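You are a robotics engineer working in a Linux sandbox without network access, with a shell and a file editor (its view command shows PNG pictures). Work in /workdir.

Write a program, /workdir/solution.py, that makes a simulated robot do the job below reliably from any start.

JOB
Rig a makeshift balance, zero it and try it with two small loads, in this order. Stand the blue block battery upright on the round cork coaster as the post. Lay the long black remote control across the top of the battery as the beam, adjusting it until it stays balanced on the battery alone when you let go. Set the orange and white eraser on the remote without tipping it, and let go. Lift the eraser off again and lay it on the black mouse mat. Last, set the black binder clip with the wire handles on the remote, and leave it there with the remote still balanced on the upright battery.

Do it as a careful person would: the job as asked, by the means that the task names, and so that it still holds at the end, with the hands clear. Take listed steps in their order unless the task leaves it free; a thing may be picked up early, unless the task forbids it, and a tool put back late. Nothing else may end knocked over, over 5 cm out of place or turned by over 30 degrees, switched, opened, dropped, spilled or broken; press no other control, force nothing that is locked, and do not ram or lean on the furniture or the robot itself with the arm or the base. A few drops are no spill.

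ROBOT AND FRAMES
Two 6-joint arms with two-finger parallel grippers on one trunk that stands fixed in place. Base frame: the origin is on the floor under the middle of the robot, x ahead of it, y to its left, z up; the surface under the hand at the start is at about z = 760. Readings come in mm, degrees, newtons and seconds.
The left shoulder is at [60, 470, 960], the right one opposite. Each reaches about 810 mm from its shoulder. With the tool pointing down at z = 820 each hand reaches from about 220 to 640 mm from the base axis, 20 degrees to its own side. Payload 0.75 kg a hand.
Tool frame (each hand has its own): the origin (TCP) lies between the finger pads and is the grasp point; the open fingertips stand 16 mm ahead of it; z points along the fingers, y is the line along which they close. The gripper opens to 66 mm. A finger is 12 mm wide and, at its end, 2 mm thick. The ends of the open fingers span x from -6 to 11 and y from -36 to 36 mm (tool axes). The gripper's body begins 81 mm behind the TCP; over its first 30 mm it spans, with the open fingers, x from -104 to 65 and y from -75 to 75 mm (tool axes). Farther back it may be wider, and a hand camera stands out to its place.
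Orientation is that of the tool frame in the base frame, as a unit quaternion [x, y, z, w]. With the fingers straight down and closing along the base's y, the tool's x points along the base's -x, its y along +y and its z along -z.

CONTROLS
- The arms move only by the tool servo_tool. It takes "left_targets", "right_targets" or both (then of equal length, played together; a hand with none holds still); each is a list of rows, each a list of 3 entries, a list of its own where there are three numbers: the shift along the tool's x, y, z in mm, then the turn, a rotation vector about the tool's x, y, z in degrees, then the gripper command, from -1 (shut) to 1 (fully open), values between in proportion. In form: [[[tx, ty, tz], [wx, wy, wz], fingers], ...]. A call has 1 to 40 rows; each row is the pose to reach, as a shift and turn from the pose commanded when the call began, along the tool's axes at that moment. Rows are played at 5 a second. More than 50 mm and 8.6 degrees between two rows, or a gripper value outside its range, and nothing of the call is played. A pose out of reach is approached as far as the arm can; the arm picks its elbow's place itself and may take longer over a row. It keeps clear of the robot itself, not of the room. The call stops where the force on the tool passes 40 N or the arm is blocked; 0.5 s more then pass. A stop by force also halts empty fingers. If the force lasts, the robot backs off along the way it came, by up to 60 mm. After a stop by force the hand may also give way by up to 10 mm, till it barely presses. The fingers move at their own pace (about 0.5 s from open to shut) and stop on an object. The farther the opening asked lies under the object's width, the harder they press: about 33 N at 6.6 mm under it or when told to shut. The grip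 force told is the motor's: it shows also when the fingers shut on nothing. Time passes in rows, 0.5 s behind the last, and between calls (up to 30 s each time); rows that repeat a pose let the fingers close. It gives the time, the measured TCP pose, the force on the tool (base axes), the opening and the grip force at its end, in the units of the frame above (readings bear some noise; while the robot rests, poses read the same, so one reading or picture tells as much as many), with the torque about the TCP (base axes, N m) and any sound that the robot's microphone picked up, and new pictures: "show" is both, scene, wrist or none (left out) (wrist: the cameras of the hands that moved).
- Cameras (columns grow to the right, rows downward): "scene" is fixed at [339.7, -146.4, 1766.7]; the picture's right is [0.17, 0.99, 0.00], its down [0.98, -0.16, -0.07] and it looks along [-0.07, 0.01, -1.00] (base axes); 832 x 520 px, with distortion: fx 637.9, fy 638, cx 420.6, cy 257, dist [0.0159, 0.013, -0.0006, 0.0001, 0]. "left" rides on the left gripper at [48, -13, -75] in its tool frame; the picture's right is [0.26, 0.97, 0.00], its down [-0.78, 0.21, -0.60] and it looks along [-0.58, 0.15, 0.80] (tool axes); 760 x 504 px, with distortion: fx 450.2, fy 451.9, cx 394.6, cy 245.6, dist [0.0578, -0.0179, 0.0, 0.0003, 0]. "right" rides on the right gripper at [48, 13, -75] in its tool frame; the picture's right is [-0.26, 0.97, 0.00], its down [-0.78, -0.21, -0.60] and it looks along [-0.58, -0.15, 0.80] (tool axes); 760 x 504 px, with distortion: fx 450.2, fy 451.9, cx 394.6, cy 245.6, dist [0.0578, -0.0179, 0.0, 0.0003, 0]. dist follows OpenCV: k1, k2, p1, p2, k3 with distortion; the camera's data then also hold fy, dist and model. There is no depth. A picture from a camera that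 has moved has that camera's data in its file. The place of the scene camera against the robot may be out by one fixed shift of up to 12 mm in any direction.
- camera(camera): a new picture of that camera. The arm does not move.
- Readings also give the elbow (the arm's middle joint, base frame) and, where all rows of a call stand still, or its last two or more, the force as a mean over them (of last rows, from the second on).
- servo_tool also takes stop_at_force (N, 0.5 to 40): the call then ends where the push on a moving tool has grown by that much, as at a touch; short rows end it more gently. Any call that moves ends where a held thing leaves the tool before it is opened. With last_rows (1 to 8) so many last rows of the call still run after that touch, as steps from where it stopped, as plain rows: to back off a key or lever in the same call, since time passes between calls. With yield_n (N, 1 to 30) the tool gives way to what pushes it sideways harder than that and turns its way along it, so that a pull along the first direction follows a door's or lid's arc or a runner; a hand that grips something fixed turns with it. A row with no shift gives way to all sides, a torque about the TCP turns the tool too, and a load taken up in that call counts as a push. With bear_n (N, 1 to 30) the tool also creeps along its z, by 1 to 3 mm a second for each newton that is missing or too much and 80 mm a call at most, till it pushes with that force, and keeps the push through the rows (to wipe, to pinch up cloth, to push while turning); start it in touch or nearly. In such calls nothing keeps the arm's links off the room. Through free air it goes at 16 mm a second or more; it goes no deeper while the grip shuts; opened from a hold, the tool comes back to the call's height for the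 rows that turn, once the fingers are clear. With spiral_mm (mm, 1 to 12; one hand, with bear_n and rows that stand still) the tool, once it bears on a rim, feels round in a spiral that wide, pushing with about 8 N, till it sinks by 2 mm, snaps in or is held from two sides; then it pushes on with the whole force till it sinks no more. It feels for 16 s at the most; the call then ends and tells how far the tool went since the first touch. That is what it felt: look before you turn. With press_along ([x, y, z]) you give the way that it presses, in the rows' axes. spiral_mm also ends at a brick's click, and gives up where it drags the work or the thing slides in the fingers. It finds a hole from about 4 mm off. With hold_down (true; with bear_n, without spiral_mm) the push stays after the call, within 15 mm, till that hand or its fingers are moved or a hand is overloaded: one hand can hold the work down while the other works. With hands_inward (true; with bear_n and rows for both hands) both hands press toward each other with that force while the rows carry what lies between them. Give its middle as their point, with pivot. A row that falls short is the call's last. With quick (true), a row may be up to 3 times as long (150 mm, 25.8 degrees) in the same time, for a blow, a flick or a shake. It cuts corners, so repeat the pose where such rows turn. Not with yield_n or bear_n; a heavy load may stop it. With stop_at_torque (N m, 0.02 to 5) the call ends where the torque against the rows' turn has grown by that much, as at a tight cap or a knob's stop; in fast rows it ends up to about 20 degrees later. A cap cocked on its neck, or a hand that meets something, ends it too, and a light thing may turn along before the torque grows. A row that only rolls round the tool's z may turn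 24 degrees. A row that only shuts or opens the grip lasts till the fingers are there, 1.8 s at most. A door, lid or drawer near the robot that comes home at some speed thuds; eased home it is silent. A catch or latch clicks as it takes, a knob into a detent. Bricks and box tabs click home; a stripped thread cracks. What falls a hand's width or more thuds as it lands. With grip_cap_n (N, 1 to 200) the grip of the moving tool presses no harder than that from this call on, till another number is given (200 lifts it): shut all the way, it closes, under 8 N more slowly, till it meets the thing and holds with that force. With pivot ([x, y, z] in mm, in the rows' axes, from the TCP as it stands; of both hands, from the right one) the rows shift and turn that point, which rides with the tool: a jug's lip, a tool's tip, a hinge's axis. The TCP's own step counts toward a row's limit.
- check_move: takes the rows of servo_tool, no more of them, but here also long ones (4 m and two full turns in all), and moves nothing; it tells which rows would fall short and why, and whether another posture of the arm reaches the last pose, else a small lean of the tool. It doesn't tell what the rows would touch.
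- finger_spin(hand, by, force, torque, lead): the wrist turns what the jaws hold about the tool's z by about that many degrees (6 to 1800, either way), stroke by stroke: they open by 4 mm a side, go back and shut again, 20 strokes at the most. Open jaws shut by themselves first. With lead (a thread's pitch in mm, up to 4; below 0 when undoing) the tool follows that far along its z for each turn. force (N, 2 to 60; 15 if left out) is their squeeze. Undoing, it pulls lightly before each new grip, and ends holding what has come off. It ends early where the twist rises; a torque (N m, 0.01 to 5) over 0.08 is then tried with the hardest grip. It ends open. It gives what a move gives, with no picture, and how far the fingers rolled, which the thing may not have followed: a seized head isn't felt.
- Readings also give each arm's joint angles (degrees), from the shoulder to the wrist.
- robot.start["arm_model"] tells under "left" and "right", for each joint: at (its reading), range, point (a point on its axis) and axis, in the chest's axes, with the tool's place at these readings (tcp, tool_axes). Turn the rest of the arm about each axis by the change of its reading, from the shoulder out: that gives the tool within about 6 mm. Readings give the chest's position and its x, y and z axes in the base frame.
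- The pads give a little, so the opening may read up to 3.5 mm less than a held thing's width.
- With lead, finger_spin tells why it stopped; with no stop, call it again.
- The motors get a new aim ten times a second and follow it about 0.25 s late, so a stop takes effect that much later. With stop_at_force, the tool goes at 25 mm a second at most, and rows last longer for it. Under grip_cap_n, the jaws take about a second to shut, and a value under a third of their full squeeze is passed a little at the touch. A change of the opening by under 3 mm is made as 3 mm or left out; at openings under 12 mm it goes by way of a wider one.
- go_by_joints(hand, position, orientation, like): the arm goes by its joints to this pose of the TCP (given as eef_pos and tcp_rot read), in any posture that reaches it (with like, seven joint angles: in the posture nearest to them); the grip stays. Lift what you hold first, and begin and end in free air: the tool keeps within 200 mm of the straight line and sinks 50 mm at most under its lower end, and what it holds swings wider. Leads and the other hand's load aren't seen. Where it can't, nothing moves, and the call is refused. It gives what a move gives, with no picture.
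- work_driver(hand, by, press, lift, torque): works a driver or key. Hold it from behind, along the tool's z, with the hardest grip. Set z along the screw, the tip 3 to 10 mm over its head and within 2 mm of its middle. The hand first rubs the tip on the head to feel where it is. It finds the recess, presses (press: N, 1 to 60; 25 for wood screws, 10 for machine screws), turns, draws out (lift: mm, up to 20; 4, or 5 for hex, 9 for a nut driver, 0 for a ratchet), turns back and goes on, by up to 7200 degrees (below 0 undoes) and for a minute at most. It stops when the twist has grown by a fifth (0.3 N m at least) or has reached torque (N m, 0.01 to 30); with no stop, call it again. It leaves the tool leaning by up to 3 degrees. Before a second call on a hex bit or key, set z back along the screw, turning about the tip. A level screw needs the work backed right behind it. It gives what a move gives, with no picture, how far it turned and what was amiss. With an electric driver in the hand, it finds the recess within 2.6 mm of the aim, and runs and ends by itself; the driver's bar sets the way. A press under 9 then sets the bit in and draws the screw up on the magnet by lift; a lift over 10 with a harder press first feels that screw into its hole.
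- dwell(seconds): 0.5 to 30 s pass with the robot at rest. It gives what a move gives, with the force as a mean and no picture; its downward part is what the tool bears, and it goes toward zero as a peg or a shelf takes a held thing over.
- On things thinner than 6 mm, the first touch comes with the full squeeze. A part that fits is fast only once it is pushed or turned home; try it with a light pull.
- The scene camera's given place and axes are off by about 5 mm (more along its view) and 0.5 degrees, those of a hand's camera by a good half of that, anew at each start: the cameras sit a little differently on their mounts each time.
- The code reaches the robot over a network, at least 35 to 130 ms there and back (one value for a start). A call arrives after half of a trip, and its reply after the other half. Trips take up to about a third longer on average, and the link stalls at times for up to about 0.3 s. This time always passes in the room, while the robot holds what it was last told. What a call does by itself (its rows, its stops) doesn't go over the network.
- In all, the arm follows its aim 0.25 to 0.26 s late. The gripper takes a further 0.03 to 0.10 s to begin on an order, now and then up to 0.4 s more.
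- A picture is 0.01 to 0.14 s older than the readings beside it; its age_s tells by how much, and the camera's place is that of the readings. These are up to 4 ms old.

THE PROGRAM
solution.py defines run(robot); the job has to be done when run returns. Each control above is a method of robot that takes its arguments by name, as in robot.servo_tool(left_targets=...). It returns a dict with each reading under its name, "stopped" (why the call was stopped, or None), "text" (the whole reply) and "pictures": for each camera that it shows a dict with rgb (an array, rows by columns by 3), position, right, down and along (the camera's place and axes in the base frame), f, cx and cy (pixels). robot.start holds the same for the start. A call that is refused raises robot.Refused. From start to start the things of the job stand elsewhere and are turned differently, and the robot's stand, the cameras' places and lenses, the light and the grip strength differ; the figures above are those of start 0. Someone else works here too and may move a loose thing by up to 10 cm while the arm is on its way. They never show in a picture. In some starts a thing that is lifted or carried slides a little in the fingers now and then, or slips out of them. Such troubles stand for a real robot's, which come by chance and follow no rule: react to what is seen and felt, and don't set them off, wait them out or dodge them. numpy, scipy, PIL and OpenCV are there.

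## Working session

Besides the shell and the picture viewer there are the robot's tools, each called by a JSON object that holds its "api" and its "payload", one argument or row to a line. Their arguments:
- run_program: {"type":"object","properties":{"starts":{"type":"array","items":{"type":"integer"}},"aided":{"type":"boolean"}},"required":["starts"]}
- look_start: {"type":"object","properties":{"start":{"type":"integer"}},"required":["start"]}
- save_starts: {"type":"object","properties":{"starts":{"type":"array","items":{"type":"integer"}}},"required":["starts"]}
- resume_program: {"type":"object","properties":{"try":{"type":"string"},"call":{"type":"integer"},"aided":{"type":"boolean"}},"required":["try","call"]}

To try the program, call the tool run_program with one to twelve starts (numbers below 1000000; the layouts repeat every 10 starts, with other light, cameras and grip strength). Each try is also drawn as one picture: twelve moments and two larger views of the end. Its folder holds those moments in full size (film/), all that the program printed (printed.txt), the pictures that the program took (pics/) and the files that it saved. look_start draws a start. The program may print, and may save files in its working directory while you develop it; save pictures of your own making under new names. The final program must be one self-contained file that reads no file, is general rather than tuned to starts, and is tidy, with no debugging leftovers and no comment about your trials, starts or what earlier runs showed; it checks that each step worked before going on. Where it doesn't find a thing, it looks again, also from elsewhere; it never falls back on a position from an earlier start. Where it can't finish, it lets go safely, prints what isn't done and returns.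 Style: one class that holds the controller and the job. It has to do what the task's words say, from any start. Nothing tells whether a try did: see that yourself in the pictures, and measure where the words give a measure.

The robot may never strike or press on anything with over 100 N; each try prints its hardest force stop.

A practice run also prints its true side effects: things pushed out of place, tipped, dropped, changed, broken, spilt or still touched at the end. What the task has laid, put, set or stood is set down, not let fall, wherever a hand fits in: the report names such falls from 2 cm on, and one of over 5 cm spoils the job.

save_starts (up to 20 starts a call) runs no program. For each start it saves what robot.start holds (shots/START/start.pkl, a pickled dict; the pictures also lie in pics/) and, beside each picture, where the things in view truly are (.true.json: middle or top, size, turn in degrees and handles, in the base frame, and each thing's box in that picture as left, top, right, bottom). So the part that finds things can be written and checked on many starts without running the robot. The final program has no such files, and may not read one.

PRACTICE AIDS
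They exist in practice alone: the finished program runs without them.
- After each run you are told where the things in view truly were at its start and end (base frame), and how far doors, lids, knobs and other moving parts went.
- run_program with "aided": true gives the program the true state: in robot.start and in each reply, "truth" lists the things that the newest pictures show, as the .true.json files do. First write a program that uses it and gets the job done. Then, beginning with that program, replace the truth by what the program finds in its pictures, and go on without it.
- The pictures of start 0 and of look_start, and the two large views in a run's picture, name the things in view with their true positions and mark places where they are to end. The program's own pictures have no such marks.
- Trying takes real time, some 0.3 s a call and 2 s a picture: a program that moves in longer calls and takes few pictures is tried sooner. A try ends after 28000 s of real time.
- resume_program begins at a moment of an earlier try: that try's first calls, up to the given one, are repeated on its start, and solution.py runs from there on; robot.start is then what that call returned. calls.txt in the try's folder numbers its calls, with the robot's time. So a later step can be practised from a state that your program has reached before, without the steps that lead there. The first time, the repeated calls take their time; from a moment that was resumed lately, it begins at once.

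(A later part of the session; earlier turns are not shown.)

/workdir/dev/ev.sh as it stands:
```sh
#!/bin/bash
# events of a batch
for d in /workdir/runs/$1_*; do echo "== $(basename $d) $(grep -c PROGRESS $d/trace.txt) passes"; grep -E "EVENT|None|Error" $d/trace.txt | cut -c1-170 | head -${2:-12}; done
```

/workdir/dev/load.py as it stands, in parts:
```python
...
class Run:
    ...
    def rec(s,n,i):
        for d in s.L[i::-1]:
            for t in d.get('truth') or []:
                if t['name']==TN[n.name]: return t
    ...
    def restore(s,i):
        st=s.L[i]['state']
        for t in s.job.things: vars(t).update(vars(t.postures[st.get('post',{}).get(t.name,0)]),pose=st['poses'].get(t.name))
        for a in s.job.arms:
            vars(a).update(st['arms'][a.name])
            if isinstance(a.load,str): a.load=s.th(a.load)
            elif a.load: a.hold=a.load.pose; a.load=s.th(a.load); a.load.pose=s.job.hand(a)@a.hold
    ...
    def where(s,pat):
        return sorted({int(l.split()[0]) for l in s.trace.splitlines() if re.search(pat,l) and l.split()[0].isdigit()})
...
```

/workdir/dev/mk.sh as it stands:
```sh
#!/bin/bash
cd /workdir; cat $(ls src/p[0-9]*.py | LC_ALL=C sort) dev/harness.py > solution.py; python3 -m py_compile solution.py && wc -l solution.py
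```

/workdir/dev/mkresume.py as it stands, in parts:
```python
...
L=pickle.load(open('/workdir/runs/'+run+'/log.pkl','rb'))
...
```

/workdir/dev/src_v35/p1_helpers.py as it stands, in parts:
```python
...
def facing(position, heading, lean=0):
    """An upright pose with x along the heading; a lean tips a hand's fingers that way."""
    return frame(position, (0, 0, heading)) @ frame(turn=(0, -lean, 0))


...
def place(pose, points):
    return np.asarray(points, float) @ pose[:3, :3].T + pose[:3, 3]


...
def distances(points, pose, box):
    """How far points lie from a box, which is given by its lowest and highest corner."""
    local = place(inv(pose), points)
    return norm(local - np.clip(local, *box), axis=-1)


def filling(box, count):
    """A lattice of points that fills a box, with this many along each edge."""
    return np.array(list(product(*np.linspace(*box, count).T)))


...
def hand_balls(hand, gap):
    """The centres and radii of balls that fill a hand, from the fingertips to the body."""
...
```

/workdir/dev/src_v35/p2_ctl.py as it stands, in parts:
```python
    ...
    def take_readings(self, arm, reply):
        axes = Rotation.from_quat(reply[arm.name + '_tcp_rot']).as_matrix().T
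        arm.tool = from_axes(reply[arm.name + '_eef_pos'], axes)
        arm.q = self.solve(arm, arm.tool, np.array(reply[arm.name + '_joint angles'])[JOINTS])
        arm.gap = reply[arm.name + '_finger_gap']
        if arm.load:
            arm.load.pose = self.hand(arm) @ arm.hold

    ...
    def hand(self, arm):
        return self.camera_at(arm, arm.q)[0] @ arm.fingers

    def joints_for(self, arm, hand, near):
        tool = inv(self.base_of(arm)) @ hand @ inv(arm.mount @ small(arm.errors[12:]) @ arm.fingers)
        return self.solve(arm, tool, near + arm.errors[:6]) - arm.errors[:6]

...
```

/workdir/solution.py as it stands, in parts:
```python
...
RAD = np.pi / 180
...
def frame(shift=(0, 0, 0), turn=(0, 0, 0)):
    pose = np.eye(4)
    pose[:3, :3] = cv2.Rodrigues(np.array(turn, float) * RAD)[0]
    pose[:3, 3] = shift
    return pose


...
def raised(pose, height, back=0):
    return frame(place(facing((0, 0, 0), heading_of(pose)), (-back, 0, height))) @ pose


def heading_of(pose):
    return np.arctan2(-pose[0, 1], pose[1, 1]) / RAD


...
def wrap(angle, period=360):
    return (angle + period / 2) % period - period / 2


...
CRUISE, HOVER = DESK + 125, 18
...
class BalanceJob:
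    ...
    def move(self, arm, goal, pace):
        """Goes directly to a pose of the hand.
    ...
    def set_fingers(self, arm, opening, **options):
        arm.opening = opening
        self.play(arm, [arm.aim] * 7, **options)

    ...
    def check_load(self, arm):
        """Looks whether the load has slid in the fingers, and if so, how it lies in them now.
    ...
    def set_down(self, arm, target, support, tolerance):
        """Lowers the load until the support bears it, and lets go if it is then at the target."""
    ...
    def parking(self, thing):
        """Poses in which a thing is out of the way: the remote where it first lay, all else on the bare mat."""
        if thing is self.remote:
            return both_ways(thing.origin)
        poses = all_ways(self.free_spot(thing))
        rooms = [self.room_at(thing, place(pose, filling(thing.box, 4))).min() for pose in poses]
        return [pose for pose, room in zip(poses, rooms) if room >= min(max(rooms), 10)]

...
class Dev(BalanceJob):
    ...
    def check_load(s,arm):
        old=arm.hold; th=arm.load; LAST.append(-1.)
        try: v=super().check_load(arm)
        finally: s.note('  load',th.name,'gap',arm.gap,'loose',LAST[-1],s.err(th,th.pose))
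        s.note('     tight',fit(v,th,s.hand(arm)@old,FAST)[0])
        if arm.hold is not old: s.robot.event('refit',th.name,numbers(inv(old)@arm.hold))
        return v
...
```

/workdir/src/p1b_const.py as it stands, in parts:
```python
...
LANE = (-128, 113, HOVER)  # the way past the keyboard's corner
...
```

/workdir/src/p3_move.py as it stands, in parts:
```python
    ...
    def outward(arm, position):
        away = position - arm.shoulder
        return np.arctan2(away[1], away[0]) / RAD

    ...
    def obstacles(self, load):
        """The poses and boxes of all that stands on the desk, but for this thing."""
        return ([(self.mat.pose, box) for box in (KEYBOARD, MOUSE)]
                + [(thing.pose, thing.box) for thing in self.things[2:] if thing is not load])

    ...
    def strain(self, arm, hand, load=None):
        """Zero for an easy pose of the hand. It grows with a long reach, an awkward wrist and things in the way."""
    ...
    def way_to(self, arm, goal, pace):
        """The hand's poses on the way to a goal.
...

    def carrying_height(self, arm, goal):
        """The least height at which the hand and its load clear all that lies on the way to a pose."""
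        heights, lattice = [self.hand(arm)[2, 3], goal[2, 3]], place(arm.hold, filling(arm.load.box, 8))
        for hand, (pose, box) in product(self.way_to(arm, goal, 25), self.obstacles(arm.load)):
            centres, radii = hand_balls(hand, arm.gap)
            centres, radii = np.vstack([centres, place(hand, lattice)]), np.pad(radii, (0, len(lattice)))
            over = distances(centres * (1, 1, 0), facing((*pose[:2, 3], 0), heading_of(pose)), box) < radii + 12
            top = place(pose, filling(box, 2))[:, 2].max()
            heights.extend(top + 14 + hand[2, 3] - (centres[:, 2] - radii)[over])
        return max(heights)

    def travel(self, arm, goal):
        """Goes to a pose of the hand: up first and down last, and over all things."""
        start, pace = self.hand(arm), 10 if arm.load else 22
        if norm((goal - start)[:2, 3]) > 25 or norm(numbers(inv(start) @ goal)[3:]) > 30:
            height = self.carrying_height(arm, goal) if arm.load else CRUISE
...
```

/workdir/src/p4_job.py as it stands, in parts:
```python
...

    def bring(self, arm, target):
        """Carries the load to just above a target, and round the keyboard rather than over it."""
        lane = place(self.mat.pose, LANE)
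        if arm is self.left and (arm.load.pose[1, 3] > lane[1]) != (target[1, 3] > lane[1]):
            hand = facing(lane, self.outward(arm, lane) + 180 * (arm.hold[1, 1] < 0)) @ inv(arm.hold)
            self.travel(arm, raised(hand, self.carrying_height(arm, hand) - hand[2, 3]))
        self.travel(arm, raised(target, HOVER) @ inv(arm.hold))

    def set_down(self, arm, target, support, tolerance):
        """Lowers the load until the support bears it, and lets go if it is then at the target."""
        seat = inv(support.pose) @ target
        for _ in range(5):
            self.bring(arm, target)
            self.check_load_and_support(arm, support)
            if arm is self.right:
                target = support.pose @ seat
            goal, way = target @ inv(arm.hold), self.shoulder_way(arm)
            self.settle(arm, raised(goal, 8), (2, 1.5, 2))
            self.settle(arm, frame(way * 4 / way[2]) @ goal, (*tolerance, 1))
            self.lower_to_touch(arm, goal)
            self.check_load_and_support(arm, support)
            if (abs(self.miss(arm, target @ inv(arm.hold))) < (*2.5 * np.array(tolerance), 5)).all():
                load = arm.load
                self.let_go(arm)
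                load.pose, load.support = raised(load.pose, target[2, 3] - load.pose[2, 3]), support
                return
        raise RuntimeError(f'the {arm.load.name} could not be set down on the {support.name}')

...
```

```bash
cd /workdir; dev/ev.sh 030 8; grep -n -B8 -A25 "STOP" runs/030_start183/trace.txt | cut -c1-170
```

```text
== 030_start161 7 passes
== 030_start165 8 passes
EVENT 102 246s MOVED remote control [  6.0  61.0   0.0] tilt 0>0 yaw -179.0>-179.0 at [342.0, 225.0, 769.0]
103   246   measure left remote control 0.22 None
EVENT 183 430s refit eraser [ 2.0 -0.4 -1.1  0.0 -0.8 -0.3]
== 030_start167 7 passes
EVENT 219 458s refit eraser [ 0.9 -0.4 -2.9 -0.0 -0.3 -0.8]
== 030_start174 8 passes
EVENT 126 287s SLID remote control [-0.0 -0.0 -5.0] tilt 0>0 yaw -172.0>-137.0 at [428.0, -10.0, 838.0]
EVENT 130 296s refit remote control [ 0.1  0.1 -4.7 -0.1 -0.0  0.1]
EVENT 169 372s STOP stopped in row 16 (right hand): the held thing left the tool; the commanded pose is now the measured one
EVENT 169 372s SLID eraser [-24.0   1.0 -87.0] tilt 0>0 yaw -90.0>-91.0 at [327.0, 0.0, 769.0]
== 030_start175 7 passes
EVENT 228 471s refit eraser [ 2.3 -0.4 -1.2  0.0 -0.9 -0.3]
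== 030_start176 7 passes
== 030_start177 7 passes
== 030_start178 7 passes
EVENT 219 466s refit eraser [ 2.0 -0.3 -3.2 -0.1 -0.9 -0.4]
EVENT 219 466s SLID eraser [-2.0  1.0 -4.0] tilt 0>0 yaw -140.0>-141.0 at [479.0, -8.0, 851.0]
== 030_start179 7 passes
EVENT 270 566s refit binder clip [-0.7 -0.1  0.3  0.4  3.7  0.6]
EVENT 270 566s SLID binder clip [ 0.0  1.0  0.0] tilt 0>4 yaw 0.0>-51.0 at [489.0, -48.0, 859.0]
== 030_start180 7 passes
EVENT 124 280s SLID remote control [-3.0 -1.0 -6.0] tilt 0>0 yaw 175.0>-154.0 at [297.0, -23.0, 789.0]
EVENT 129 296s refit remote control [ 0.2  0.2 -6.0 -0.1 -0.3  0.1]
EVENT 132 301s SLID remote control [-2.0 -0.0 -4.0] tilt -1>0 yaw -154.0>-144.0 at [430.0, -59.0, 826.0]
EVENT 158 332s refit remote control [-0.2 -0.1 -4.6 -0.1 -0.1 -0.0]
== 030_start182 8 passes
EVENT 108 258s MOVED remote control [ 20.0  55.0   0.0] tilt 0>0 yaw -175.0>-176.0 at [343.0, 225.0, 769.0]
109   258   measure left remote control 0.22 None
== 030_start183 9 passes
EVENT 179 387s refit eraser [ 1.2 -0.5 -2.0 -0.2  0.2 -0.5]
EVENT 226 470s STOP stopped in row 22 (right hand): the held thing left the tool; the commanded pose is now the measured one
EVENT 226 470s SLID eraser [-23.0   8.0 -87.0] tilt 0>0 yaw -142.0>-174.0 at [423.0, -164.0, 769.0]
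EVENT 236 509s MOVED eraser [-20.0 -47.0   0.0] tilt 0>0 yaw -174.0>-168.0 at [403.0, -211.0, 769.0]
237   509   measure right eraser 0.06 None
EVENT 305 665s SLID binder clip [ 0.0  2.0 -4.0] tilt 0>4 yaw 0.0>-52.0 at [443.0, -49.0, 843.0]
62-209   429 PROGRESS 4
63-211   435   spot right eraser 0.99/0.60 at [434.2 -56.8 834.8] 38 tilt 0.5 | true-est [ 0.3  1.4 -0.8] yaw -0 tilt 0
64-211   435 plan eraser 0.00 cost 0 lean 15 heading 38>-0 strain 0 0
65-211   435 plan eraser 0.00 cost 0 lean 15 heading 38>-0 strain 0 0
66-214   446   measure right eraser 0.92 at [434.2 -57.8 834.6] 38 tilt 0.5 | true-est [ 0.9  2.2 -0.6] yaw 0 tilt 0
67-222   458   measure right eraser 0.63 at [434.5 -58.1 834.5] 38 tilt 0.4 | true-est [ 0.8  2.6 -0.5] yaw 1 tilt 0
68-225   464   load eraser gap 21.40 loose 0.87 at [434.2 -58.2 850.7] 38 tilt 0.7 | true-est [ 1.2  2.5 -0.7] yaw 0 tilt 0
69-225   464      tight 0.87
70:EVENT 226 470s STOP stopped in row 22 (right hand): the held thing left the tool; the commanded pose is now the measured one
71-226   470 clear hands
72-EVENT 226 470s SLID eraser [-23.0   8.0 -87.0] tilt 0>0 yaw -142.0>-174.0 at [423.0, -164.0, 769.0]
73-232   488   spot right remote control 0.76/0.81 at [435.3 -55.4 817.2] 128 tilt 0.0 | true-est [ 1.8  0.8  0.3] yaw 0 tilt 0
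74-232   488 PROGRESS 4
75-234   497   spot right eraser 0.89/0.46 at [ 425.6 -161.5  762.2] 8 tilt 0.1 | true-est [ 0.7 -0.2  0.8] yaw -1 tilt 0
76-234   497 plan eraser 0.00 cost 0 lean 15 heading 8>-0 strain 0 0
77-234   497 plan eraser 0.00 cost 0 lean 15 heading 8>-0 strain 0 0
78-EVENT 236 509s MOVED eraser [-20.0 -47.0   0.0] tilt 0>0 yaw -174.0>-168.0 at [403.0, -211.0, 769.0]
79-237   509   measure right eraser 0.06 None
80-237   509 clear hands
81-243   527   spot right remote control 0.76/0.76 at [435.2 -55.3 816.9] 128 tilt 0.0 | true-est [ 1.6  0.8  0.5] yaw 0 tilt 0
82-243   527 PROGRESS 4
83-245   538   spot right eraser 1.00/0.49 at [ 406.1 -209.2  762.5] 13 tilt 0.0 | true-est [ 0.7  0.3  0.5] yaw -0 tilt 0
84-247   544   spot right eraser 1.00/0.52 at [ 405.1 -208.6  762.5] 13 tilt 0.1 | true-est [ 1.5 -0.5  0.5] yaw -0 tilt 0
85-247   544 plan eraser 0.00 cost 0 lean 15 heading 13>-0 strain 0 0
86-247   544 plan eraser 0.00 cost 0 lean 15 heading 13>-0 strain 0 0
87-250   553   measure right eraser 0.89 at [ 405.3 -209.1  761.8] 13 tilt 0.1 | true-est [ 1.4  0.1  1.2] yaw -0 tilt 0
88-256   563   measure right eraser 0.88 at [ 405.3 -209.2  761.8] 13 tilt 0.0 | true-est [ 1.5  0.2  1.2] yaw -1 tilt 0
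89-259   569   load eraser gap 21.40 loose 0.96 at [ 405.0 -210.1  777.6] 13 tilt 0.7 | true-est [ 1.9  0.9  1.4] yaw 0 tilt 0
90-259   569      tight 0.96
91-261   572   load eraser gap 21.40 loose 0.96 at [ 423.1 -187.0  779.8] 0 tilt 0.3 | true-est [ 1.4  0.4  1.2] yaw 0 tilt 0
92-261   572      tight 0.96
93-273   584 touch 10 steps [ 0.9  0.5  4.4] > [-0.1 -0.2 -1.0]
94-274   584   load eraser gap 21.40 loose 0.96 at [ 423.8 -185.2  762.0] -0 tilt 0.6 | true-est [ 1.6  0.6  1.0] yaw -0 tilt 0
95-274   584      tight 0.96
```

View /workdir/runs/030_start183/film.png

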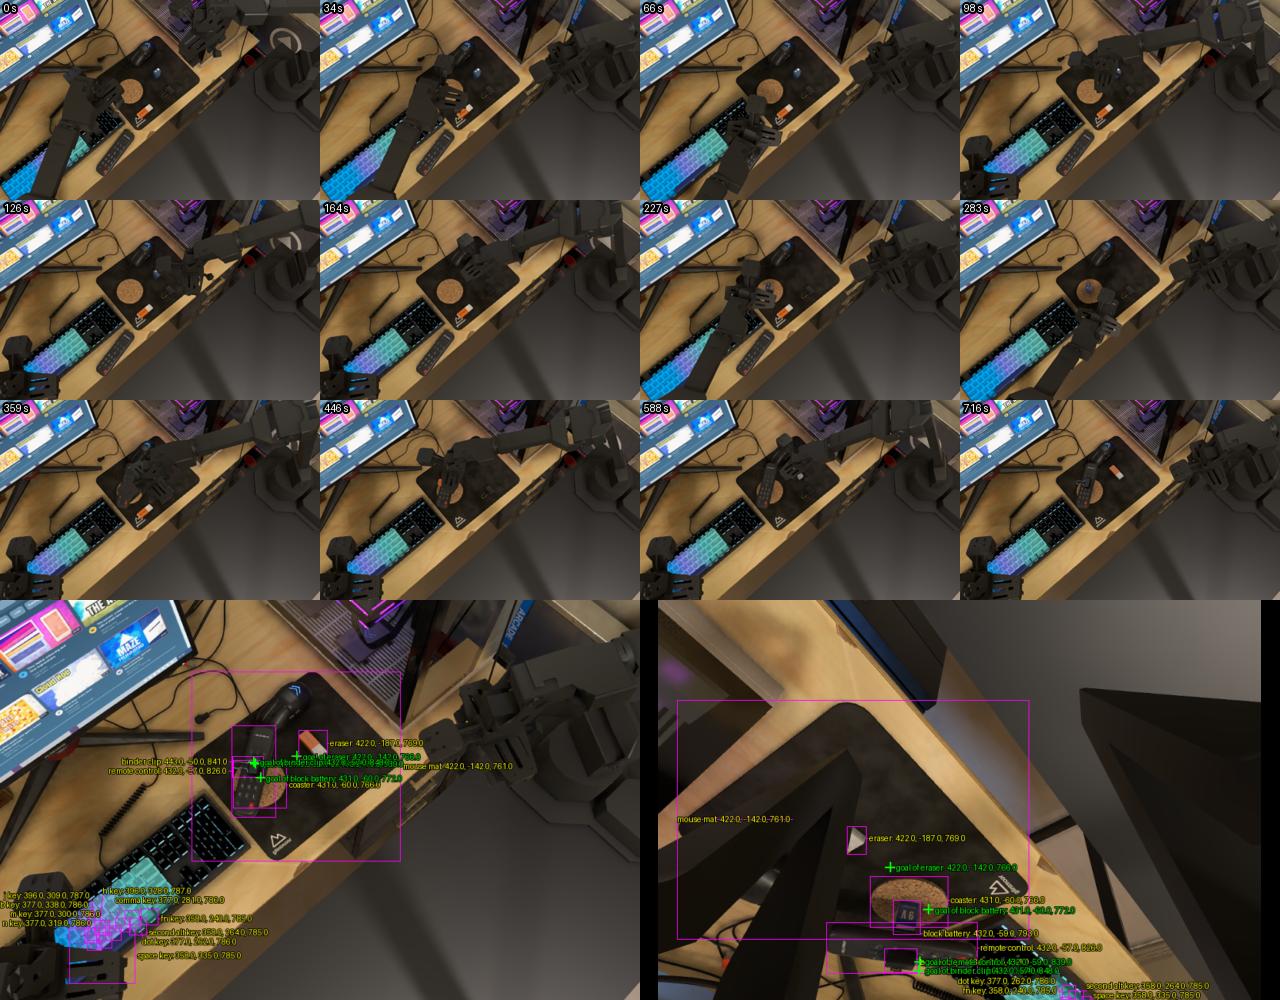

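```bash
cd /workdir; ls runs/030_start183; grep -l "left the tool" runs/*/trace.txt | while read f; do echo $f; grep -A3 "left the tool" $f | cut -c1-150 | grep -v "clear hands"; done; grep -rIl "dropped" runs --include=*.txt --include=*.json | head; sed -n '224,232p' runs/030_start183/calls.txt | cut -c1-200
```

```text
calls.txt
film
film.png
log.pkl
pics
printed.txt
solution.py
trace.txt
runs/015_start106/trace.txt
EVENT 195 408s STOP stopped in row 9 (right hand): the held thing left the tool; the commanded pose is now the measured one
EVENT 195 408s SLID eraser [-18.0   1.0 -61.0] tilt 0>0 yaw -90.0>-90.0 at [329.0, -1.0, 769.0]
200   422   measure right remote control 0.68 at [436.1  -4.4 817.3] -51 tilt 0.2 | true-est [-0.5 -1.1  0.2] yaw -0 tilt 0
runs/020_start118/trace.txt
EVENT 119 260s STOP stopped in row 24 (left hand): the held thing left the tool; the commanded pose is now the measured one
EVENT 119 260s TEXT heard: click, click, click
EVENT 119 260s SLID remote control [-32.0 -33.0 -58.0] tilt 0>20 yaw -169.0>-148.0 at [392.0, 52.0, 778.0]
--
EVENT 700 1412s STOP stopped in row 19 (left hand): the held thing left the tool; the commanded pose is now the measured one
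EVENT 700 1412s TEXT heard: click
EVENT 700 1412s SLID remote control [-46.0 -18.0 -53.0] tilt 0>17 yaw -169.0>-169.0 at [366.0, 111.0, 776.0]
--
EVENT 818 1651s STOP stopped in row 11 (left hand): the held thing left the tool; the commanded pose is now the measured one
EVENT 818 1651s SLID remote control [-16.0  -1.0 -52.0] tilt 0>1 yaw -177.0>-179.0 at [376.0, 112.0, 770.0]
EVENT 819 1654s SLID remote control [-3.0  6.0 36.0] tilt -1>1 yaw -179.0>-179.0 at [376.0, 112.0, 770.0]
runs/023_start123/trace.txt
EVENT 56 135s STOP stopped in row 10 (right hand): the held thing left the tool; the commanded pose is now the measured one
EVENT 56 135s SLID eraser [ -4.0  -0.0 -12.0] tilt 0>0 yaw -90.0>-90.0 at [330.0, -52.0, 769.0]
 61   150 PROGRESS 1
runs/023_start125/trace.txt
EVENT 200 411s STOP stopped in row 6 (left hand): the held thing left the tool; the commanded pose is now the measured one
EVENT 200 411s SLID remote control [-12.0  -4.0 -31.0] tilt 0>0 yaw -179.0>-177.0 at [328.0, 164.0, 769.0]
208   434   spot right battery 0.91/0.48/0.44 at [484.7  -7.2 768.7] 43 tilt 0.0 | true-est [ 0.5  1.7  0.3] yaw 0 tilt 0
--
EVENT 259 570s STOP stopped in row 25 (left hand): the held thing left the tool; the commanded pose is now the measured one
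EVENT 259 570s SLID remote control [-35.0   9.0 -14.0] tilt -1>1 yaw -177.0>-160.0 at [337.0, 132.0, 770.0]
267   592   measure right battery 0.93 at [484.7  -7.1 768.7] 42 tilt 0.0 | true-est [ 0.5  1.7  0.3] yaw 1 tilt 0
--
EVENT 300 658s STOP stopped in row 18 (left hand): the held thing left the tool; the commanded pose is now the measured one
EVENT 300 658s SLID remote control [-34.0 -16.0 -18.0] tilt 1>4 yaw -160.0>-162.0 at [323.0, 42.0, 770.0]
308   682   measure right battery 0.93 at [484.7  -6.7 768.9] 43 tilt 0.1 | true-est [ 0.2  1.4  0.1] yaw 1 tilt 0
runs/024_start125/trace.txt
EVENT 122 256s STOP stopped in row 14 (left hand): the held thing left the tool; the commanded pose is now the measured one
EVENT 122 256s SLID remote control [-41.0   9.0 -17.0] tilt 0>1 yaw -179.0>-168.0 at [340.0, 115.0, 770.0]
130   279   measure right battery 0.95 at [486.2  -5.4 769.1] 42 tilt 0.1 | true-est [ 0.4  0.3 -0.1] yaw 1 tilt 0
runs/024_start131/trace.txt
EVENT 154 328s STOP stopped in row 10 (right hand): the held thing left the tool; the commanded pose is now the measured one
EVENT 154 328s SLID eraser [ -3.0   1.0 -10.0] tilt 0>0 yaw -90.0>-90.0 at [328.0, -3.0, 769.0]
161   349   spot right remote control 0.78 at [429.3  -3.7 817.3] 126 tilt 0.0 | true-est [ 0.7  1.8  0.2] yaw 0 tilt 0
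runs/024_start132/trace.txt
EVENT 169 388s STOP stopped in row 17 (left hand): the held thing left the tool; the commanded pose is now the measured one
EVENT 169 388s SLID remote control [-31.0  -9.0 -44.0] tilt 22>2 yaw -159.0>-156.0 at [321.0, 70.0, 770.0]
176   408   measure right battery 0.15 None
--
EVENT 484 998s STOP stopped in row 15 (left hand): the held thing left the tool; the commanded pose is now the measured one
EVENT 484 998s TEXT heard: thud
EVENT 484 998s SLID remote control [-406.0 -156.0 -579.0] tilt 29>98 yaw -143.0>-31.0 at [182.0, -25.0, 123.0]
runs/025_start149/trace.txt
EVENT 67 160s STOP stopped in row 14 (right hand): the held thing left the tool; the commanded pose is now the measured one
EVENT 67 160s SLID battery [-14.0 -15.0 -23.0] tilt 0>0 yaw -90.0>-79.0 at [467.0, -144.0, 787.0]
 72   175 PROGRESS 1
runs/026_start150/trace.txt
EVENT 175 373s STOP stopped in row 23 (right hand): the held thing left the tool; the commanded pose is now the measured one
EVENT 175 373s MOVED remote control [-63.0 -37.0 -46.0] tilt 0>154 yaw -145.0>34.0 at [369.0, -95.0, 780.0]
EVENT 175 373s SLID eraser [-98.0  41.0 -67.0] tilt 0>180 yaw -90.0>36.0 at [319.0, -92.0, 769.0]
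runs/026_start154/trace.txt
EVENT 282 592s STOP stopped in row 8 (right hand): the held thing left the tool; the commanded pose is now the measured one
EVENT 282 592s SLID binder clip [-29.0   0.0 -53.0] tilt 0>0 yaw 0.0>1.0 at [331.0, -195.0, 771.0]
289   618   spot right remote control  at [429.8 -11.5 816.1] -54 tilt 0.1 | true-est [-0.7 -1.2  1.4] yaw -0 tilt 0
runs/030_start174/trace.txt
EVENT 169 372s STOP stopped in row 16 (right hand): the held thing left the tool; the commanded pose is now the measured one
EVENT 169 372s SLID eraser [-24.0   1.0 -87.0] tilt 0>0 yaw -90.0>-91.0 at [327.0, 0.0, 769.0]
175   390   spot right remote control 0.74/0.74 at [430.1  -9.2 816.5] -47 tilt 0.0 | true-est [-0.9 -0.4  1.0] yaw 1 tilt 0
runs/030_start183/trace.txt
EVENT 226 470s STOP stopped in row 22 (right hand): the held thing left the tool; the commanded pose is now the measured one
EVENT 226 470s SLID eraser [-23.0   8.0 -87.0] tilt 0>0 yaw -142.0>-174.0 at [423.0, -164.0, 769.0]
232   488   spot right remote control 0.76/0.81 at [435.3 -55.4 817.2] 128 tilt 0.0 | true-est [ 1.8  0.8  0.3] yaw 0 tilt 0
224 464.2 s servo_tool
225 464.2 s camera
226 469.9 s servo_tool
227 471.4 s servo_tool
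228 473.4 s servo_tool
229 475.8 s servo_tool
230 482.2 s servo_tool
231 487.8 s servo_tool
232 487.9 s camera
```

```bash
cd /workdir; cat dev/mkresume.py; python - <<'E'
exec(open('/workdir/dev/load.py').read())
R=Run('030_start183'); j=R.job; a=j.right
for i in range(220,229):
    e=R.L[i]; R.restore(i); j.take_readings(a,e) if 'right_eef_pos' in e else None
    print(i,e['call'],{k:(len(v) if isinstance(v,list) else v) for k,v in e['kw'].items()},e.get('clock'),j.hand(a)[:3,3],e.get('right_finger_gap'),e.get('right_grip_force'),R.rec(j.eraser,i)['centre'])
E
```

```text
import sys,pickle,base64
run,k,extra=sys.argv[1],int(sys.argv[2]),sys.argv[3]
L=pickle.load(open('/workdir/runs/'+run+'/log.pkl','rb'))
print('L0,STATE=pickle.loads(__import__("base64").b64decode(%r))'%base64.b64encode(pickle.dumps((L[0],L[k+1]['state']))))
print('''
_init3=Dev.__init__
def init3(s,robot):
    robot.start=L0; robot.log[0]=dict(L0); _init3(s,robot)
    for t in s.things: vars(t).update(vars(t.postures[STATE['post'][t.name]]),pose=STATE['poses'][t.name])
    for a in s.arms:
        vars(a).update(STATE['arms'][a.name]); a.load=next((t for t in s.things if t.name==a.load),None)
    s.calibrated,s.eraser_tried=STATE['flags']; s.ready=True
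    c=next(t for t in L0['truth'] if t['name']=='coaster')['centre']; s.off=frame(s.coaster.pose[:3,3]-np.array([c[0],c[1],763.]))
    %s
Dev.__init__=init3
'''%extra)
220 servo_tool {'right_targets': 5} 456.9 [434.19 -57.01 840.52] 36.7 0.0 [431.0, -58.0, 840.0]
221 servo_tool {'right_targets': 5} 458.5 [433.20 -58.61 839.40] 36.7 0.0 [431.0, -58.0, 840.0]
222 camera {'camera': 'right'} None [433.20 -58.61 839.40] None None [431.0, -58.0, 840.0]
223 servo_tool {'right_targets': 7, 'grip_cap_n': np.float64(12.0)} 461.6 [433.87 -58.02 839.49] 21.4 10.6 [431.0, -58.0, 840.0]
224 servo_tool {'right_targets': 10} 464.2 [433.82 -58.48 855.71] 21.4 10.8 [431.0, -58.0, 856.0]
225 camera {'camera': 'right'} None [433.82 -58.48 855.71] None None [431.0, -58.0, 856.0]
226 servo_tool {'right_targets': 29} 469.9 [ 424.53 -172.09  857.96] 4.7 0.0 [423.0, -164.0, 769.0]
227 servo_tool {'left_targets': 5} 471.4 [ 424.43 -171.99  857.96] 0.0 14.0 [423.0, -164.0, 769.0]
228 servo_tool {'right_targets': 7} 473.4 [ 424.43 -171.99  857.96] 0.0 13.9 [423.0, -164.0, 769.0]
```

```bash
cd /workdir; dev/mk.sh; python dev/mkresume.py 030_start183 222 "pass" >> solution.py; cat >> solution.py <<'E'
def _test(s):
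    arm,thing=s.right,s.eraser
    s.set_fingers(arm,0,grip_cap_n=200)
    held=inv(s.hand(arm))@thing.pose; pitch=np.arctan2(held[0,2],held[2,2])/RAD
    arm.hold=frame(held[:3,3]*(1,0,1),(0,pitch,0))@frame(turn=(0,0,180*(held[1,1]<0))); arm.load=thing
    print('gap',arm.gap,s.robot.log[-1]['right_grip_force'])
    s.move(arm,raised(s.hand(arm),HOVER),5); s.check_load(arm)
    target=min(s.parking(thing),key=lambda p:abs(wrap(heading_of(p@inv(arm.hold)))))
    try: s.set_down(arm,target,s.mat,(3,3)); print('set down')
    except RuntimeError as e: print(e, s.hand(arm)[:3,3])
Dev.run=_test
E
```

```text
1456 solution.py
```

{"api": "resume_program", "payload": {
  "try": "030_start183",
  "call": 222,
  "aided": true
}}

```text
start 183: the program ran to its end; ended at 494 s after 23 calls; force stops 0; side effects: none; picture: runs/031_start183/film.png
truly, at the start (base frame, mm): block battery middle [410.0, -180.0, 787.0], turned -90.0 degrees; coaster middle [430.0, -60.0, 766.0], turned -90.0 degrees; remote control middle [283.0, 124.0, 769.0], turned 13.0 degrees; eraser middle [330.0, -50.0, 769.0], turned -90.0 degrees; mouse mat middle [421.0, -143.0, 761.0], turned -91.0 degrees; binder clip middle [330.0, -160.0, 771.0], turned 0.0 degrees; number pad dot key middle [360.0, 66.0, 785.0], slid to -0.0 (shut 0.0, open 4.0); number pad zero key middle [360.0, 95.0, 785.0], slid to -0.0 (shut 0.0, open 4.0); number pad three key middle [379.0, 66.0, 786.0], slid to -0.0 (shut 0.0, open 4.0); number pad two key middle [379.0, 85.0, 786.0], slid to -0.0 (shut 0.0, open 4.0); number pad enter key middle [370.0, 47.0, 786.0], slid to -0.0 (shut 0.0, open 4.0); number pad one key middle [379.0, 104.0, 786.0], slid to -0.0 (shut 0.0, open 4.0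); number pad six key middle [398.0, 66.0, 787.0], slid to -0.0 (shut 0.0, open 4.0); number pad five key middle [398.0, 85.0, 787.0], slid to -0.0 (shut 0.0, open 4.0); number pad four key middle [398.0, 105.0, 787.0], slid to -0.0 (shut 0.0, open 4.0); number pad plus key middle [408.0, 47.0, 788.0], slid to -0.0 (shut 0.0, open 4.0)
truly, at the end (base frame, mm): coaster middle [431.0, -60.0, 766.0], turned -90.0 degrees; remote control middle [432.0, -57.0, 826.0], turned 38.0 degrees; eraser middle [423.0, -188.0, 769.0], turned 180.0 degrees; mouse mat middle [422.0, -142.0, 761.0], turned -91.0 degrees; binder clip middle [330.0, -160.0, 771.0], turned 0.0 degrees; forward thumb button middle [488.0, -191.0, 784.0], slid to -0.0 (shut 0.0, open 1.0); back thumb button middle [489.0, -207.0, 784.0], slid to -0.0 (shut 0.0, open 1.0); left mouse button middle [502.0, -169.0, 789.0], slid to -0.0 (shut 0.0, open 1.0); scroll wheel middle [517.0, -168.0, 786.0], turned to -0.0 degrees (shut 0.0, open 360.0); computer mouse middle [520.0, -200.0, 783.0], turned 0.0 degrees; right mouse button middle [532.0, -166.0, 789.0], slid to -0.0 (shut 0.0, open 1.0); clip microphone middle [612.0, -62.0, 769.0], turned -90.0 degrees; number pad plus key middle [408.0, 47.0, 788.0], slid to -0.0 (shut 0.0, open 4.0); number pad minus key middle [436.0, 48.0, 790.0], slid to -0.0 (shut 0.0, open 4.0); lock key middle [460.0, 48.0, 791.0], slid to -0.0 (shut 0.0, open 4.0); space key middle [358.0, 335.0, 785.0], slid to -0.0 (shut 0.0, open 4.0)
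truly, parts that move: number pad dot key slides from 0 (shut) to 4 (open) mm: -0 at the start, -0 to -0 on the way, -0 at the end; number pad zero key slides from 0 (shut) to 4 (open) mm: -0 at the start, -0 to -0 on the way, -0 at the end; number pad three key slides from 0 (shut) to 4 (open) mm: -0 at the start, -0 to -0 on the way, -0 at the end; number pad two key slides from 0 (shut) to 4 (open) mm: -0 at the start, -0 to -0 on the way, -0 at the end; number pad enter key slides from 0 (shut) to 4 (open) mm: -0 at the start, -0 to -0 on the way, -0 at the end; number pad one key slides from 0 (shut) to 4 (open) mm: -0 at the start, -0 to -0 on the way, -0 at the end; number pad six key slides from 0 (shut) to 4 (open) mm: -0 at the start, -0 to -0 on the way, -0 at the end; number pad five key slides from 0 (shut) to 4 (open) mm: -0 at the start, -0 to -0 on the way, -0 at the end
key 274.9
gap 21.1 29.9
set down
calls 24 pictures 4 real 36 s events 0
```

```bash
cd /workdir; sed -i 's/grip_cap_n=200)$/grip_cap_n=12)/' solution.py; tail -12 solution.py | cut -c1-100
```

```text
def _test(s):
    arm,thing=s.right,s.eraser
    s.set_fingers(arm,0,grip_cap_n=12)
    held=inv(s.hand(arm))@thing.pose; pitch=np.arctan2(held[0,2],held[2,2])/RAD
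    arm.hold=frame(held[:3,3]*(1,0,1),(0,pitch,0))@frame(turn=(0,0,180*(held[1,1]<0))); arm.load=thi
    print('gap',arm.gap,s.robot.log[-1]['right_grip_force'])
    s.move(arm,raised(s.hand(arm),HOVER),5); s.check_load(arm)
    target=min(s.parking(thing),key=lambda p:abs(wrap(heading_of(p@inv(arm.hold)))))
    try: s.set_down(arm,target,s.mat,(3,3)); print('set down')
    except RuntimeError as e: print(e, s.hand(arm)[:3,3])
Dev.run=_test
```

{"api": "resume_program", "payload": {
  "try": "030_start183",
  "call": 222,
  "aided": true
}}

```text
start 183: the program ran to its end; ended at 496 s after 24 calls; force stops 0; side effects: none; picture: runs/032_start183/film.png
truly, at the start (base frame, mm): block battery middle [410.0, -180.0, 787.0], turned -90.0 degrees; coaster middle [430.0, -60.0, 766.0], turned -90.0 degrees; remote control middle [283.0, 124.0, 769.0], turned 13.0 degrees; eraser middle [330.0, -50.0, 769.0], turned -90.0 degrees; mouse mat middle [421.0, -143.0, 761.0], turned -91.0 degrees; binder clip middle [330.0, -160.0, 771.0], turned 0.0 degrees; number pad dot key middle [360.0, 66.0, 785.0], slid to -0.0 (shut 0.0, open 4.0); number pad zero key middle [360.0, 95.0, 785.0], slid to -0.0 (shut 0.0, open 4.0); number pad three key middle [379.0, 66.0, 786.0], slid to -0.0 (shut 0.0, open 4.0); number pad two key middle [379.0, 85.0, 786.0], slid to -0.0 (shut 0.0, open 4.0); number pad enter key middle [370.0, 47.0, 786.0], slid to -0.0 (shut 0.0, open 4.0); number pad one key middle [379.0, 104.0, 786.0], slid to -0.0 (shut 0.0, open 4.0); number pad six key middle [398.0, 66.0, 787.0], slid to -0.0 (shut 0.0, open 4.0); number pad five key middle [398.0, 85.0, 787.0], slid to -0.0 (shut 0.0, open 4.0); number pad four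 key middle [398.0, 105.0, 787.0], slid to -0.0 (shut 0.0, open 4.0); number pad plus key middle [408.0, 47.0, 788.0], slid to -0.0 (shut 0.0, open 4.0)
truly, at the end (base frame, mm): coaster middle [431.0, -60.0, 766.0], turned -90.0 degrees; remote control middle [432.0, -57.0, 826.0], turned 38.0 degrees; eraser middle [422.0, -186.0, 769.0], turned 180.0 degrees; mouse mat middle [422.0, -142.0, 761.0], turned -91.0 degrees; binder clip middle [330.0, -160.0, 771.0], turned 0.0 degrees; forward thumb button middle [488.0, -191.0, 784.0], slid to -0.0 (shut 0.0, open 1.0); back thumb button middle [489.0, -206.0, 784.0], slid to -0.0 (shut 0.0, open 1.0); left mouse button middle [502.0, -169.0, 789.0], slid to -0.0 (shut 0.0, open 1.0); scroll wheel middle [517.0, -167.0, 786.0], turned to -0.0 degrees (shut 0.0, open 360.0); computer mouse middle [520.0, -200.0, 783.0], turned 0.0 degrees; right mouse button middle [532.0, -166.0, 789.0], slid to -0.0 (shut 0.0, open 1.0); clip microphone middle [612.0, -62.0, 769.0], turned -90.0 degrees; number pad plus key middle [408.0, 47.0, 788.0], slid to -0.0 (shut 0.0, open 4.0); number pad minus key middle [436.0, 48.0, 790.0], slid to -0.0 (shut 0.0, open 4.0); lock key middle [460.0, 48.0, 791.0], slid to -0.0 (shut 0.0, open 4.0); number pad enter key middle [370.0, 47.0, 786.0], slid to -0.0 (shut 0.0, open 4.0)
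truly, parts that move: number pad dot key slides from 0 (shut) to 4 (open) mm: -0 at the start, -0 to -0 on the way, -0 at the end; number pad zero key slides from 0 (shut) to 4 (open) mm: -0 at the start, -0 to -0 on the way, -0 at the end; number pad three key slides from 0 (shut) to 4 (open) mm: -0 at the start, -0 to -0 on the way, -0 at the end; number pad two key slides from 0 (shut) to 4 (open) mm: -0 at the start, -0 to -0 on the way, -0 at the end; number pad enter key slides from 0 (shut) to 4 (open) mm: -0 at the start, -0 to -0 on the way, -0 at the end; number pad one key slides from 0 (shut) to 4 (open) mm: -0 at the start, -0 to -0 on the way, -0 at the end; number pad six key slides from 0 (shut) to 4 (open) mm: -0 at the start, -0 to -0 on the way, -0 at the end; number pad five key slides from 0 (shut) to 4 (open) mm: -0 at the start, -0 to -0 on the way, -0 at the end
key 274.9
gap 21.4 10.8
set down
calls 25 pictures 4 real 42 s events 0
```

```bash
cd /workdir; cat > dev/mkreplay.py <<'E'
import sys,pickle,numpy as np
run,a,b,cap=sys.argv[1],int(sys.argv[2]),int(sys.argv[3]),float(sys.argv[4])
L=pickle.load(open('/workdir/runs/'+run+'/log.pkl','rb'))
calls=[(e['call'],{k:(cap if k=='grip_cap_n' else np.array(v,dtype=object).tolist() if False else v) for k,v in e['kw'].items()}) for e in L[a:b+1]]
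print('import numpy as np\nCALLS=%r'%calls)
print('''def run(robot):
    for k,kw in CALLS:
        o=getattr(robot,k)(**kw); print(k,o.get('clock'),o.get('stopped'),o.get('right_finger_gap'),o.get('right_grip_force'),[t['centre'] for t in o.get('truth') or [] if t['name']=='eraser'])
''')
E
python dev/mkreplay.py 030_start183 223 226 12 > solution.py
```

```text
(no output)
```

{"api": "resume_program", "payload": {
  "try": "030_start183",
  "call": 222,
  "aided": true
}}

```text
start 183: the program ran to its end; ended at 471 s after 4 calls; force stops 0; side effects: eraser is still touched; picture: runs/033_start183/film.png
truly, at the start (base frame, mm): block battery middle [410.0, -180.0, 787.0], turned -90.0 degrees; coaster middle [430.0, -60.0, 766.0], turned -90.0 degrees; remote control middle [283.0, 124.0, 769.0], turned 13.0 degrees; eraser middle [330.0, -50.0, 769.0], turned -90.0 degrees; mouse mat middle [421.0, -143.0, 761.0], turned -91.0 degrees; binder clip middle [330.0, -160.0, 771.0], turned 0.0 degrees; number pad dot key middle [360.0, 66.0, 785.0], slid to -0.0 (shut 0.0, open 4.0); number pad zero key middle [360.0, 95.0, 785.0], slid to -0.0 (shut 0.0, open 4.0); number pad three key middle [379.0, 66.0, 786.0], slid to -0.0 (shut 0.0, open 4.0); number pad two key middle [379.0, 85.0, 786.0], slid to -0.0 (shut 0.0, open 4.0); number pad enter key middle [370.0, 47.0, 786.0], slid to -0.0 (shut 0.0, open 4.0); number pad one key middle [379.0, 104.0, 786.0], slid to -0.0 (shut 0.0, open 4.0); number pad six key middle [398.0, 66.0, 787.0], slid to -0.0 (shut 0.0, open 4.0); number pad five key middle [398.0, 85.0, 787.0], slid to -0.0 (shut 0.0, open 4.0); number pad four key middle [398.0, 105.0, 787.0], slid to -0.0 (shut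 0.0, open 4.0); number pad plus key middle [408.0, 47.0, 788.0], slid to -0.0 (shut 0.0, open 4.0)
truly, at the end (base frame, mm): coaster middle [430.0, -60.0, 766.0], turned -90.0 degrees; remote control middle [431.0, -57.0, 826.0], turned 38.0 degrees; eraser middle [422.0, -185.0, 860.0], turned 180.0 degrees; mouse mat middle [422.0, -143.0, 761.0], turned -91.0 degrees; binder clip middle [330.0, -160.0, 771.0], turned 0.0 degrees; left mouse button middle [502.0, -169.0, 789.0], slid to -0.0 (shut 0.0, open 1.0); scroll wheel middle [517.0, -168.0, 786.0], turned to -0.0 degrees (shut 0.0, open 360.0); computer mouse middle [520.0, -200.0, 783.0], turned 0.0 degrees; right mouse button middle [532.0, -167.0, 789.0], slid to -0.0 (shut 0.0, open 1.0); computer glass door middle [549.0, -331.0, 996.0], turned to 0.0 degrees (shut 0.0, open 48.0); monitor power button middle [615.0, -84.0, 945.0], slid to -0.0 (shut 0.0, open 2.0); space key middle [358.0, 335.0, 785.0], slid to -0.0 (shut 0.0, open 4.0); second alt key middle [358.0, 264.0, 785.0], slid to -0.0 (shut 0.0, open 4.0); n key middle [377.0, 319.0, 786.0], slid to -0.0 (shut 0.0, open 4.0); m key middle [377.0, 300.0, 786.0], slid to -0.0 (shut 0.0, open 4.0); b key middle [377.0, 338.0, 786.0], slid to -0.0 (shut 0.0, open 4.0)
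truly, parts that move: number pad dot key slides from 0 (shut) to 4 (open) mm: -0 at the start, -0 to -0 on the way, -0 at the end; number pad zero key slides from 0 (shut) to 4 (open) mm: -0 at the start, -0 to -0 on the way, -0 at the end; number pad three key slides from 0 (shut) to 4 (open) mm: -0 at the start, -0 to -0 on the way, -0 at the end; number pad two key slides from 0 (shut) to 4 (open) mm: -0 at the start, -0 to -0 on the way, -0 at the end; number pad enter key slides from 0 (shut) to 4 (open) mm: -0 at the start, -0 to -0 on the way, -0 at the end; number pad one key slides from 0 (shut) to 4 (open) mm: -0 at the start, -0 to -0 on the way, -0 at the end; number pad six key slides from 0 (shut) to 4 (open) mm: -0 at the start, -0 to -0 on the way, -0 at the end; number pad five key slides from 0 (shut) to 4 (open) mm: -0 at the start, -0 to -0 on the way, -0 at the end
servo_tool 461.5 None 21.4 10.8 [[431.0, -58.0, 840.0]]
servo_tool 464.3 None 21.4 10.2 [[432.0, -57.0, 856.0]]
camera None None None None [[432.0, -57.0, 856.0]]
servo_tool 470.7 None 21.4 10.7 [[422.0, -185.0, 860.0]]
```

```bash
cd /workdir; python - <<'E'
p='src/p3_move.py'; s=open(p).read()
old=s[s.index("    def carrying_height"):s.index("            centres, radii = hand_balls(hand, arm.gap)")]
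new='''    def clear_height(self, arm, way, lowest):
        """The least height, from lowest on, at which hand and load clear all that lies under these poses."""
        heights, lattice = [lowest], place(arm.hold, filling(arm.load.box, 8))
        for hand, (pose, box) in product(way, self.obstacles(arm.load)):
'''
s=s.replace(old,new)
old='''        return max(heights)

'''
new='''        return max(heights)

    def carrying_height(self, arm, goal):
        return self.clear_height(arm, self.way_to(arm, goal, 25), max(self.hand(arm)[2, 3], goal[2, 3]))

'''
assert s.count(old)==1
s=s.replace(old,new)
open(p,'w').write(s)
p='src/p4_job.py'; s=open(p).read()
old=s[s.index("    def bring(self"):s.index("    def set_down")]
new='''    def bring(self, arm, target):
        """Carries the load low to just above a target: round the keyboard, and down as soon as it is off the beam."""
        lane, goal = place(self.mat.pose, LANE), raised(target, HOVER) @ inv(arm.hold)
        if arm is self.left and (arm.load.pose[1, 3] > lane[1]) != (target[1, 3] > lane[1]):
            hand = facing(lane, self.outward(arm, lane) + 180 * (arm.hold[1, 1] < 0)) @ inv(arm.hold)
            self.travel(arm, raised(hand, self.carrying_height(arm, hand) - hand[2, 3]))
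        elif arm is self.right and arm.load.pose[2, 3] > target[2, 3] + 70:
            hand = raised(self.hand(arm), 0, back=80)
            self.travel(arm, raised(hand, self.clear_height(arm, [hand], goal[2, 3]) - hand[2, 3]))
        self.travel(arm, goal)

'''
s=s.replace(old,new)
open(p,'w').write(s)
E
awk 'length>120' src/*.py; dev/mk.sh
cat > dev/t_via.py <<'E'
exec(open('/workdir/dev/load.py').read())
for d in sorted(glob.glob('/workdir/runs/030_*')):
    R=Run(os.path.basename(d)); j=R.job; a=j.right
    p4=R.where('PROGRESS 4')[0]; i=[k for k in R.where('load eraser') if k>p4][0]; R.restore(i+1)
    out=[]
    def travel(arm,goal):
        h=j.carrying_height(arm,goal); s=j.hand(arm)
        way=j.way_to(arm,raised(goal,h-goal[2,3]),10)+[raised(goal,z) for z in np.linspace(0,h-goal[2,3],8)]
        low=[x for x in way if x[2,3]<845]
        lat=place(arm.hold,filling(arm.load.box,8))
        gap=min([min(distances(place(x,lat),j.remote.pose,j.remote.box).min(),(distances(hand_balls(x,arm.gap)[0],j.remote.pose,j.remote.box)-hand_balls(x,arm.gap)[1]).min()) for x in low])
        out.append('%s h %.0f beam gap %.0f strain %.0f'%(goal[:3,3].round(),h,gap,j.strain(arm,goal,arm.load))); arm.q=j.joints_for(arm,goal,arm.q); arm.load.pose=j.hand(arm)@arm.hold
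    j.travel=travel
    t=min(j.parking(j.eraser),key=lambda p:j.strain(a,p@inv(a.hold),j.eraser)+abs(wrap(heading_of(p@inv(a.hold))))/10)
    j.bring(a,t); print(R.name,*out,sep=' | ')
E
python dev/t_via.py
```

```text
1462 solution.py
030_start161 | [367.00 -55.00 798.00] h 855 beam gap 27 strain 0 | [ 421.00 -134.00  787.00] h 798 beam gap 31 strain 0
030_start165 | [421.00 -65.00 795.00] h 851 beam gap 31 strain 0 | [ 474.00 -134.00  785.00] h 795 beam gap 35 strain 0
030_start167 | [420.00 -68.00 796.00] h 853 beam gap 32 strain 0 | [ 472.00 -139.00  786.00] h 796 beam gap 35 strain 0
030_start174 | [368.00 -66.00 796.00] h 856 beam gap 29 strain 0 | [ 420.00 -136.00  786.00] h 796 beam gap 32 strain 0
030_start175 | [421.00 -60.00 798.00] h 855 beam gap 28 strain 0 | [ 474.00 -133.00  787.00] h 798 beam gap 31 strain 0
030_start176 | [367.00 -57.00 797.00] h 853 beam gap 29 strain 0 | [ 422.00 -133.00  786.00] h 797 beam gap 32 strain 0
030_start177 | [422.00 -63.00 796.00] h 852 beam gap 28 strain 0 | [ 472.00 -139.00  785.00] h 796 beam gap 31 strain 0
030_start178 | [415.00 -57.00 801.00] h 857 beam gap 27 strain 0 | [ 469.00 -134.00  790.00] h 801 beam gap 30 strain 0
030_start179 | [ 420.00 -114.00  796.00] h 855 beam gap 28 strain 0 | [ 474.00 -191.00  786.00] h 796 beam gap 32 strain 0
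030_start180 | [ 373.00 -107.00  797.00] h 855 beam gap 27 strain 0 | [ 426.00 -187.00  787.00] h 797 beam gap 30 strain 0
030_start182 | [ 420.00 -102.00  797.00] h 852 beam gap 28 strain 0 | [ 477.00 -184.00  786.00] h 797 beam gap 31 strain 0
030_start183 | [ 371.00 -108.00  796.00] h 856 beam gap 28 strain 0 | [ 423.00 -185.00  786.00] h 796 beam gap 32 strain 0
```

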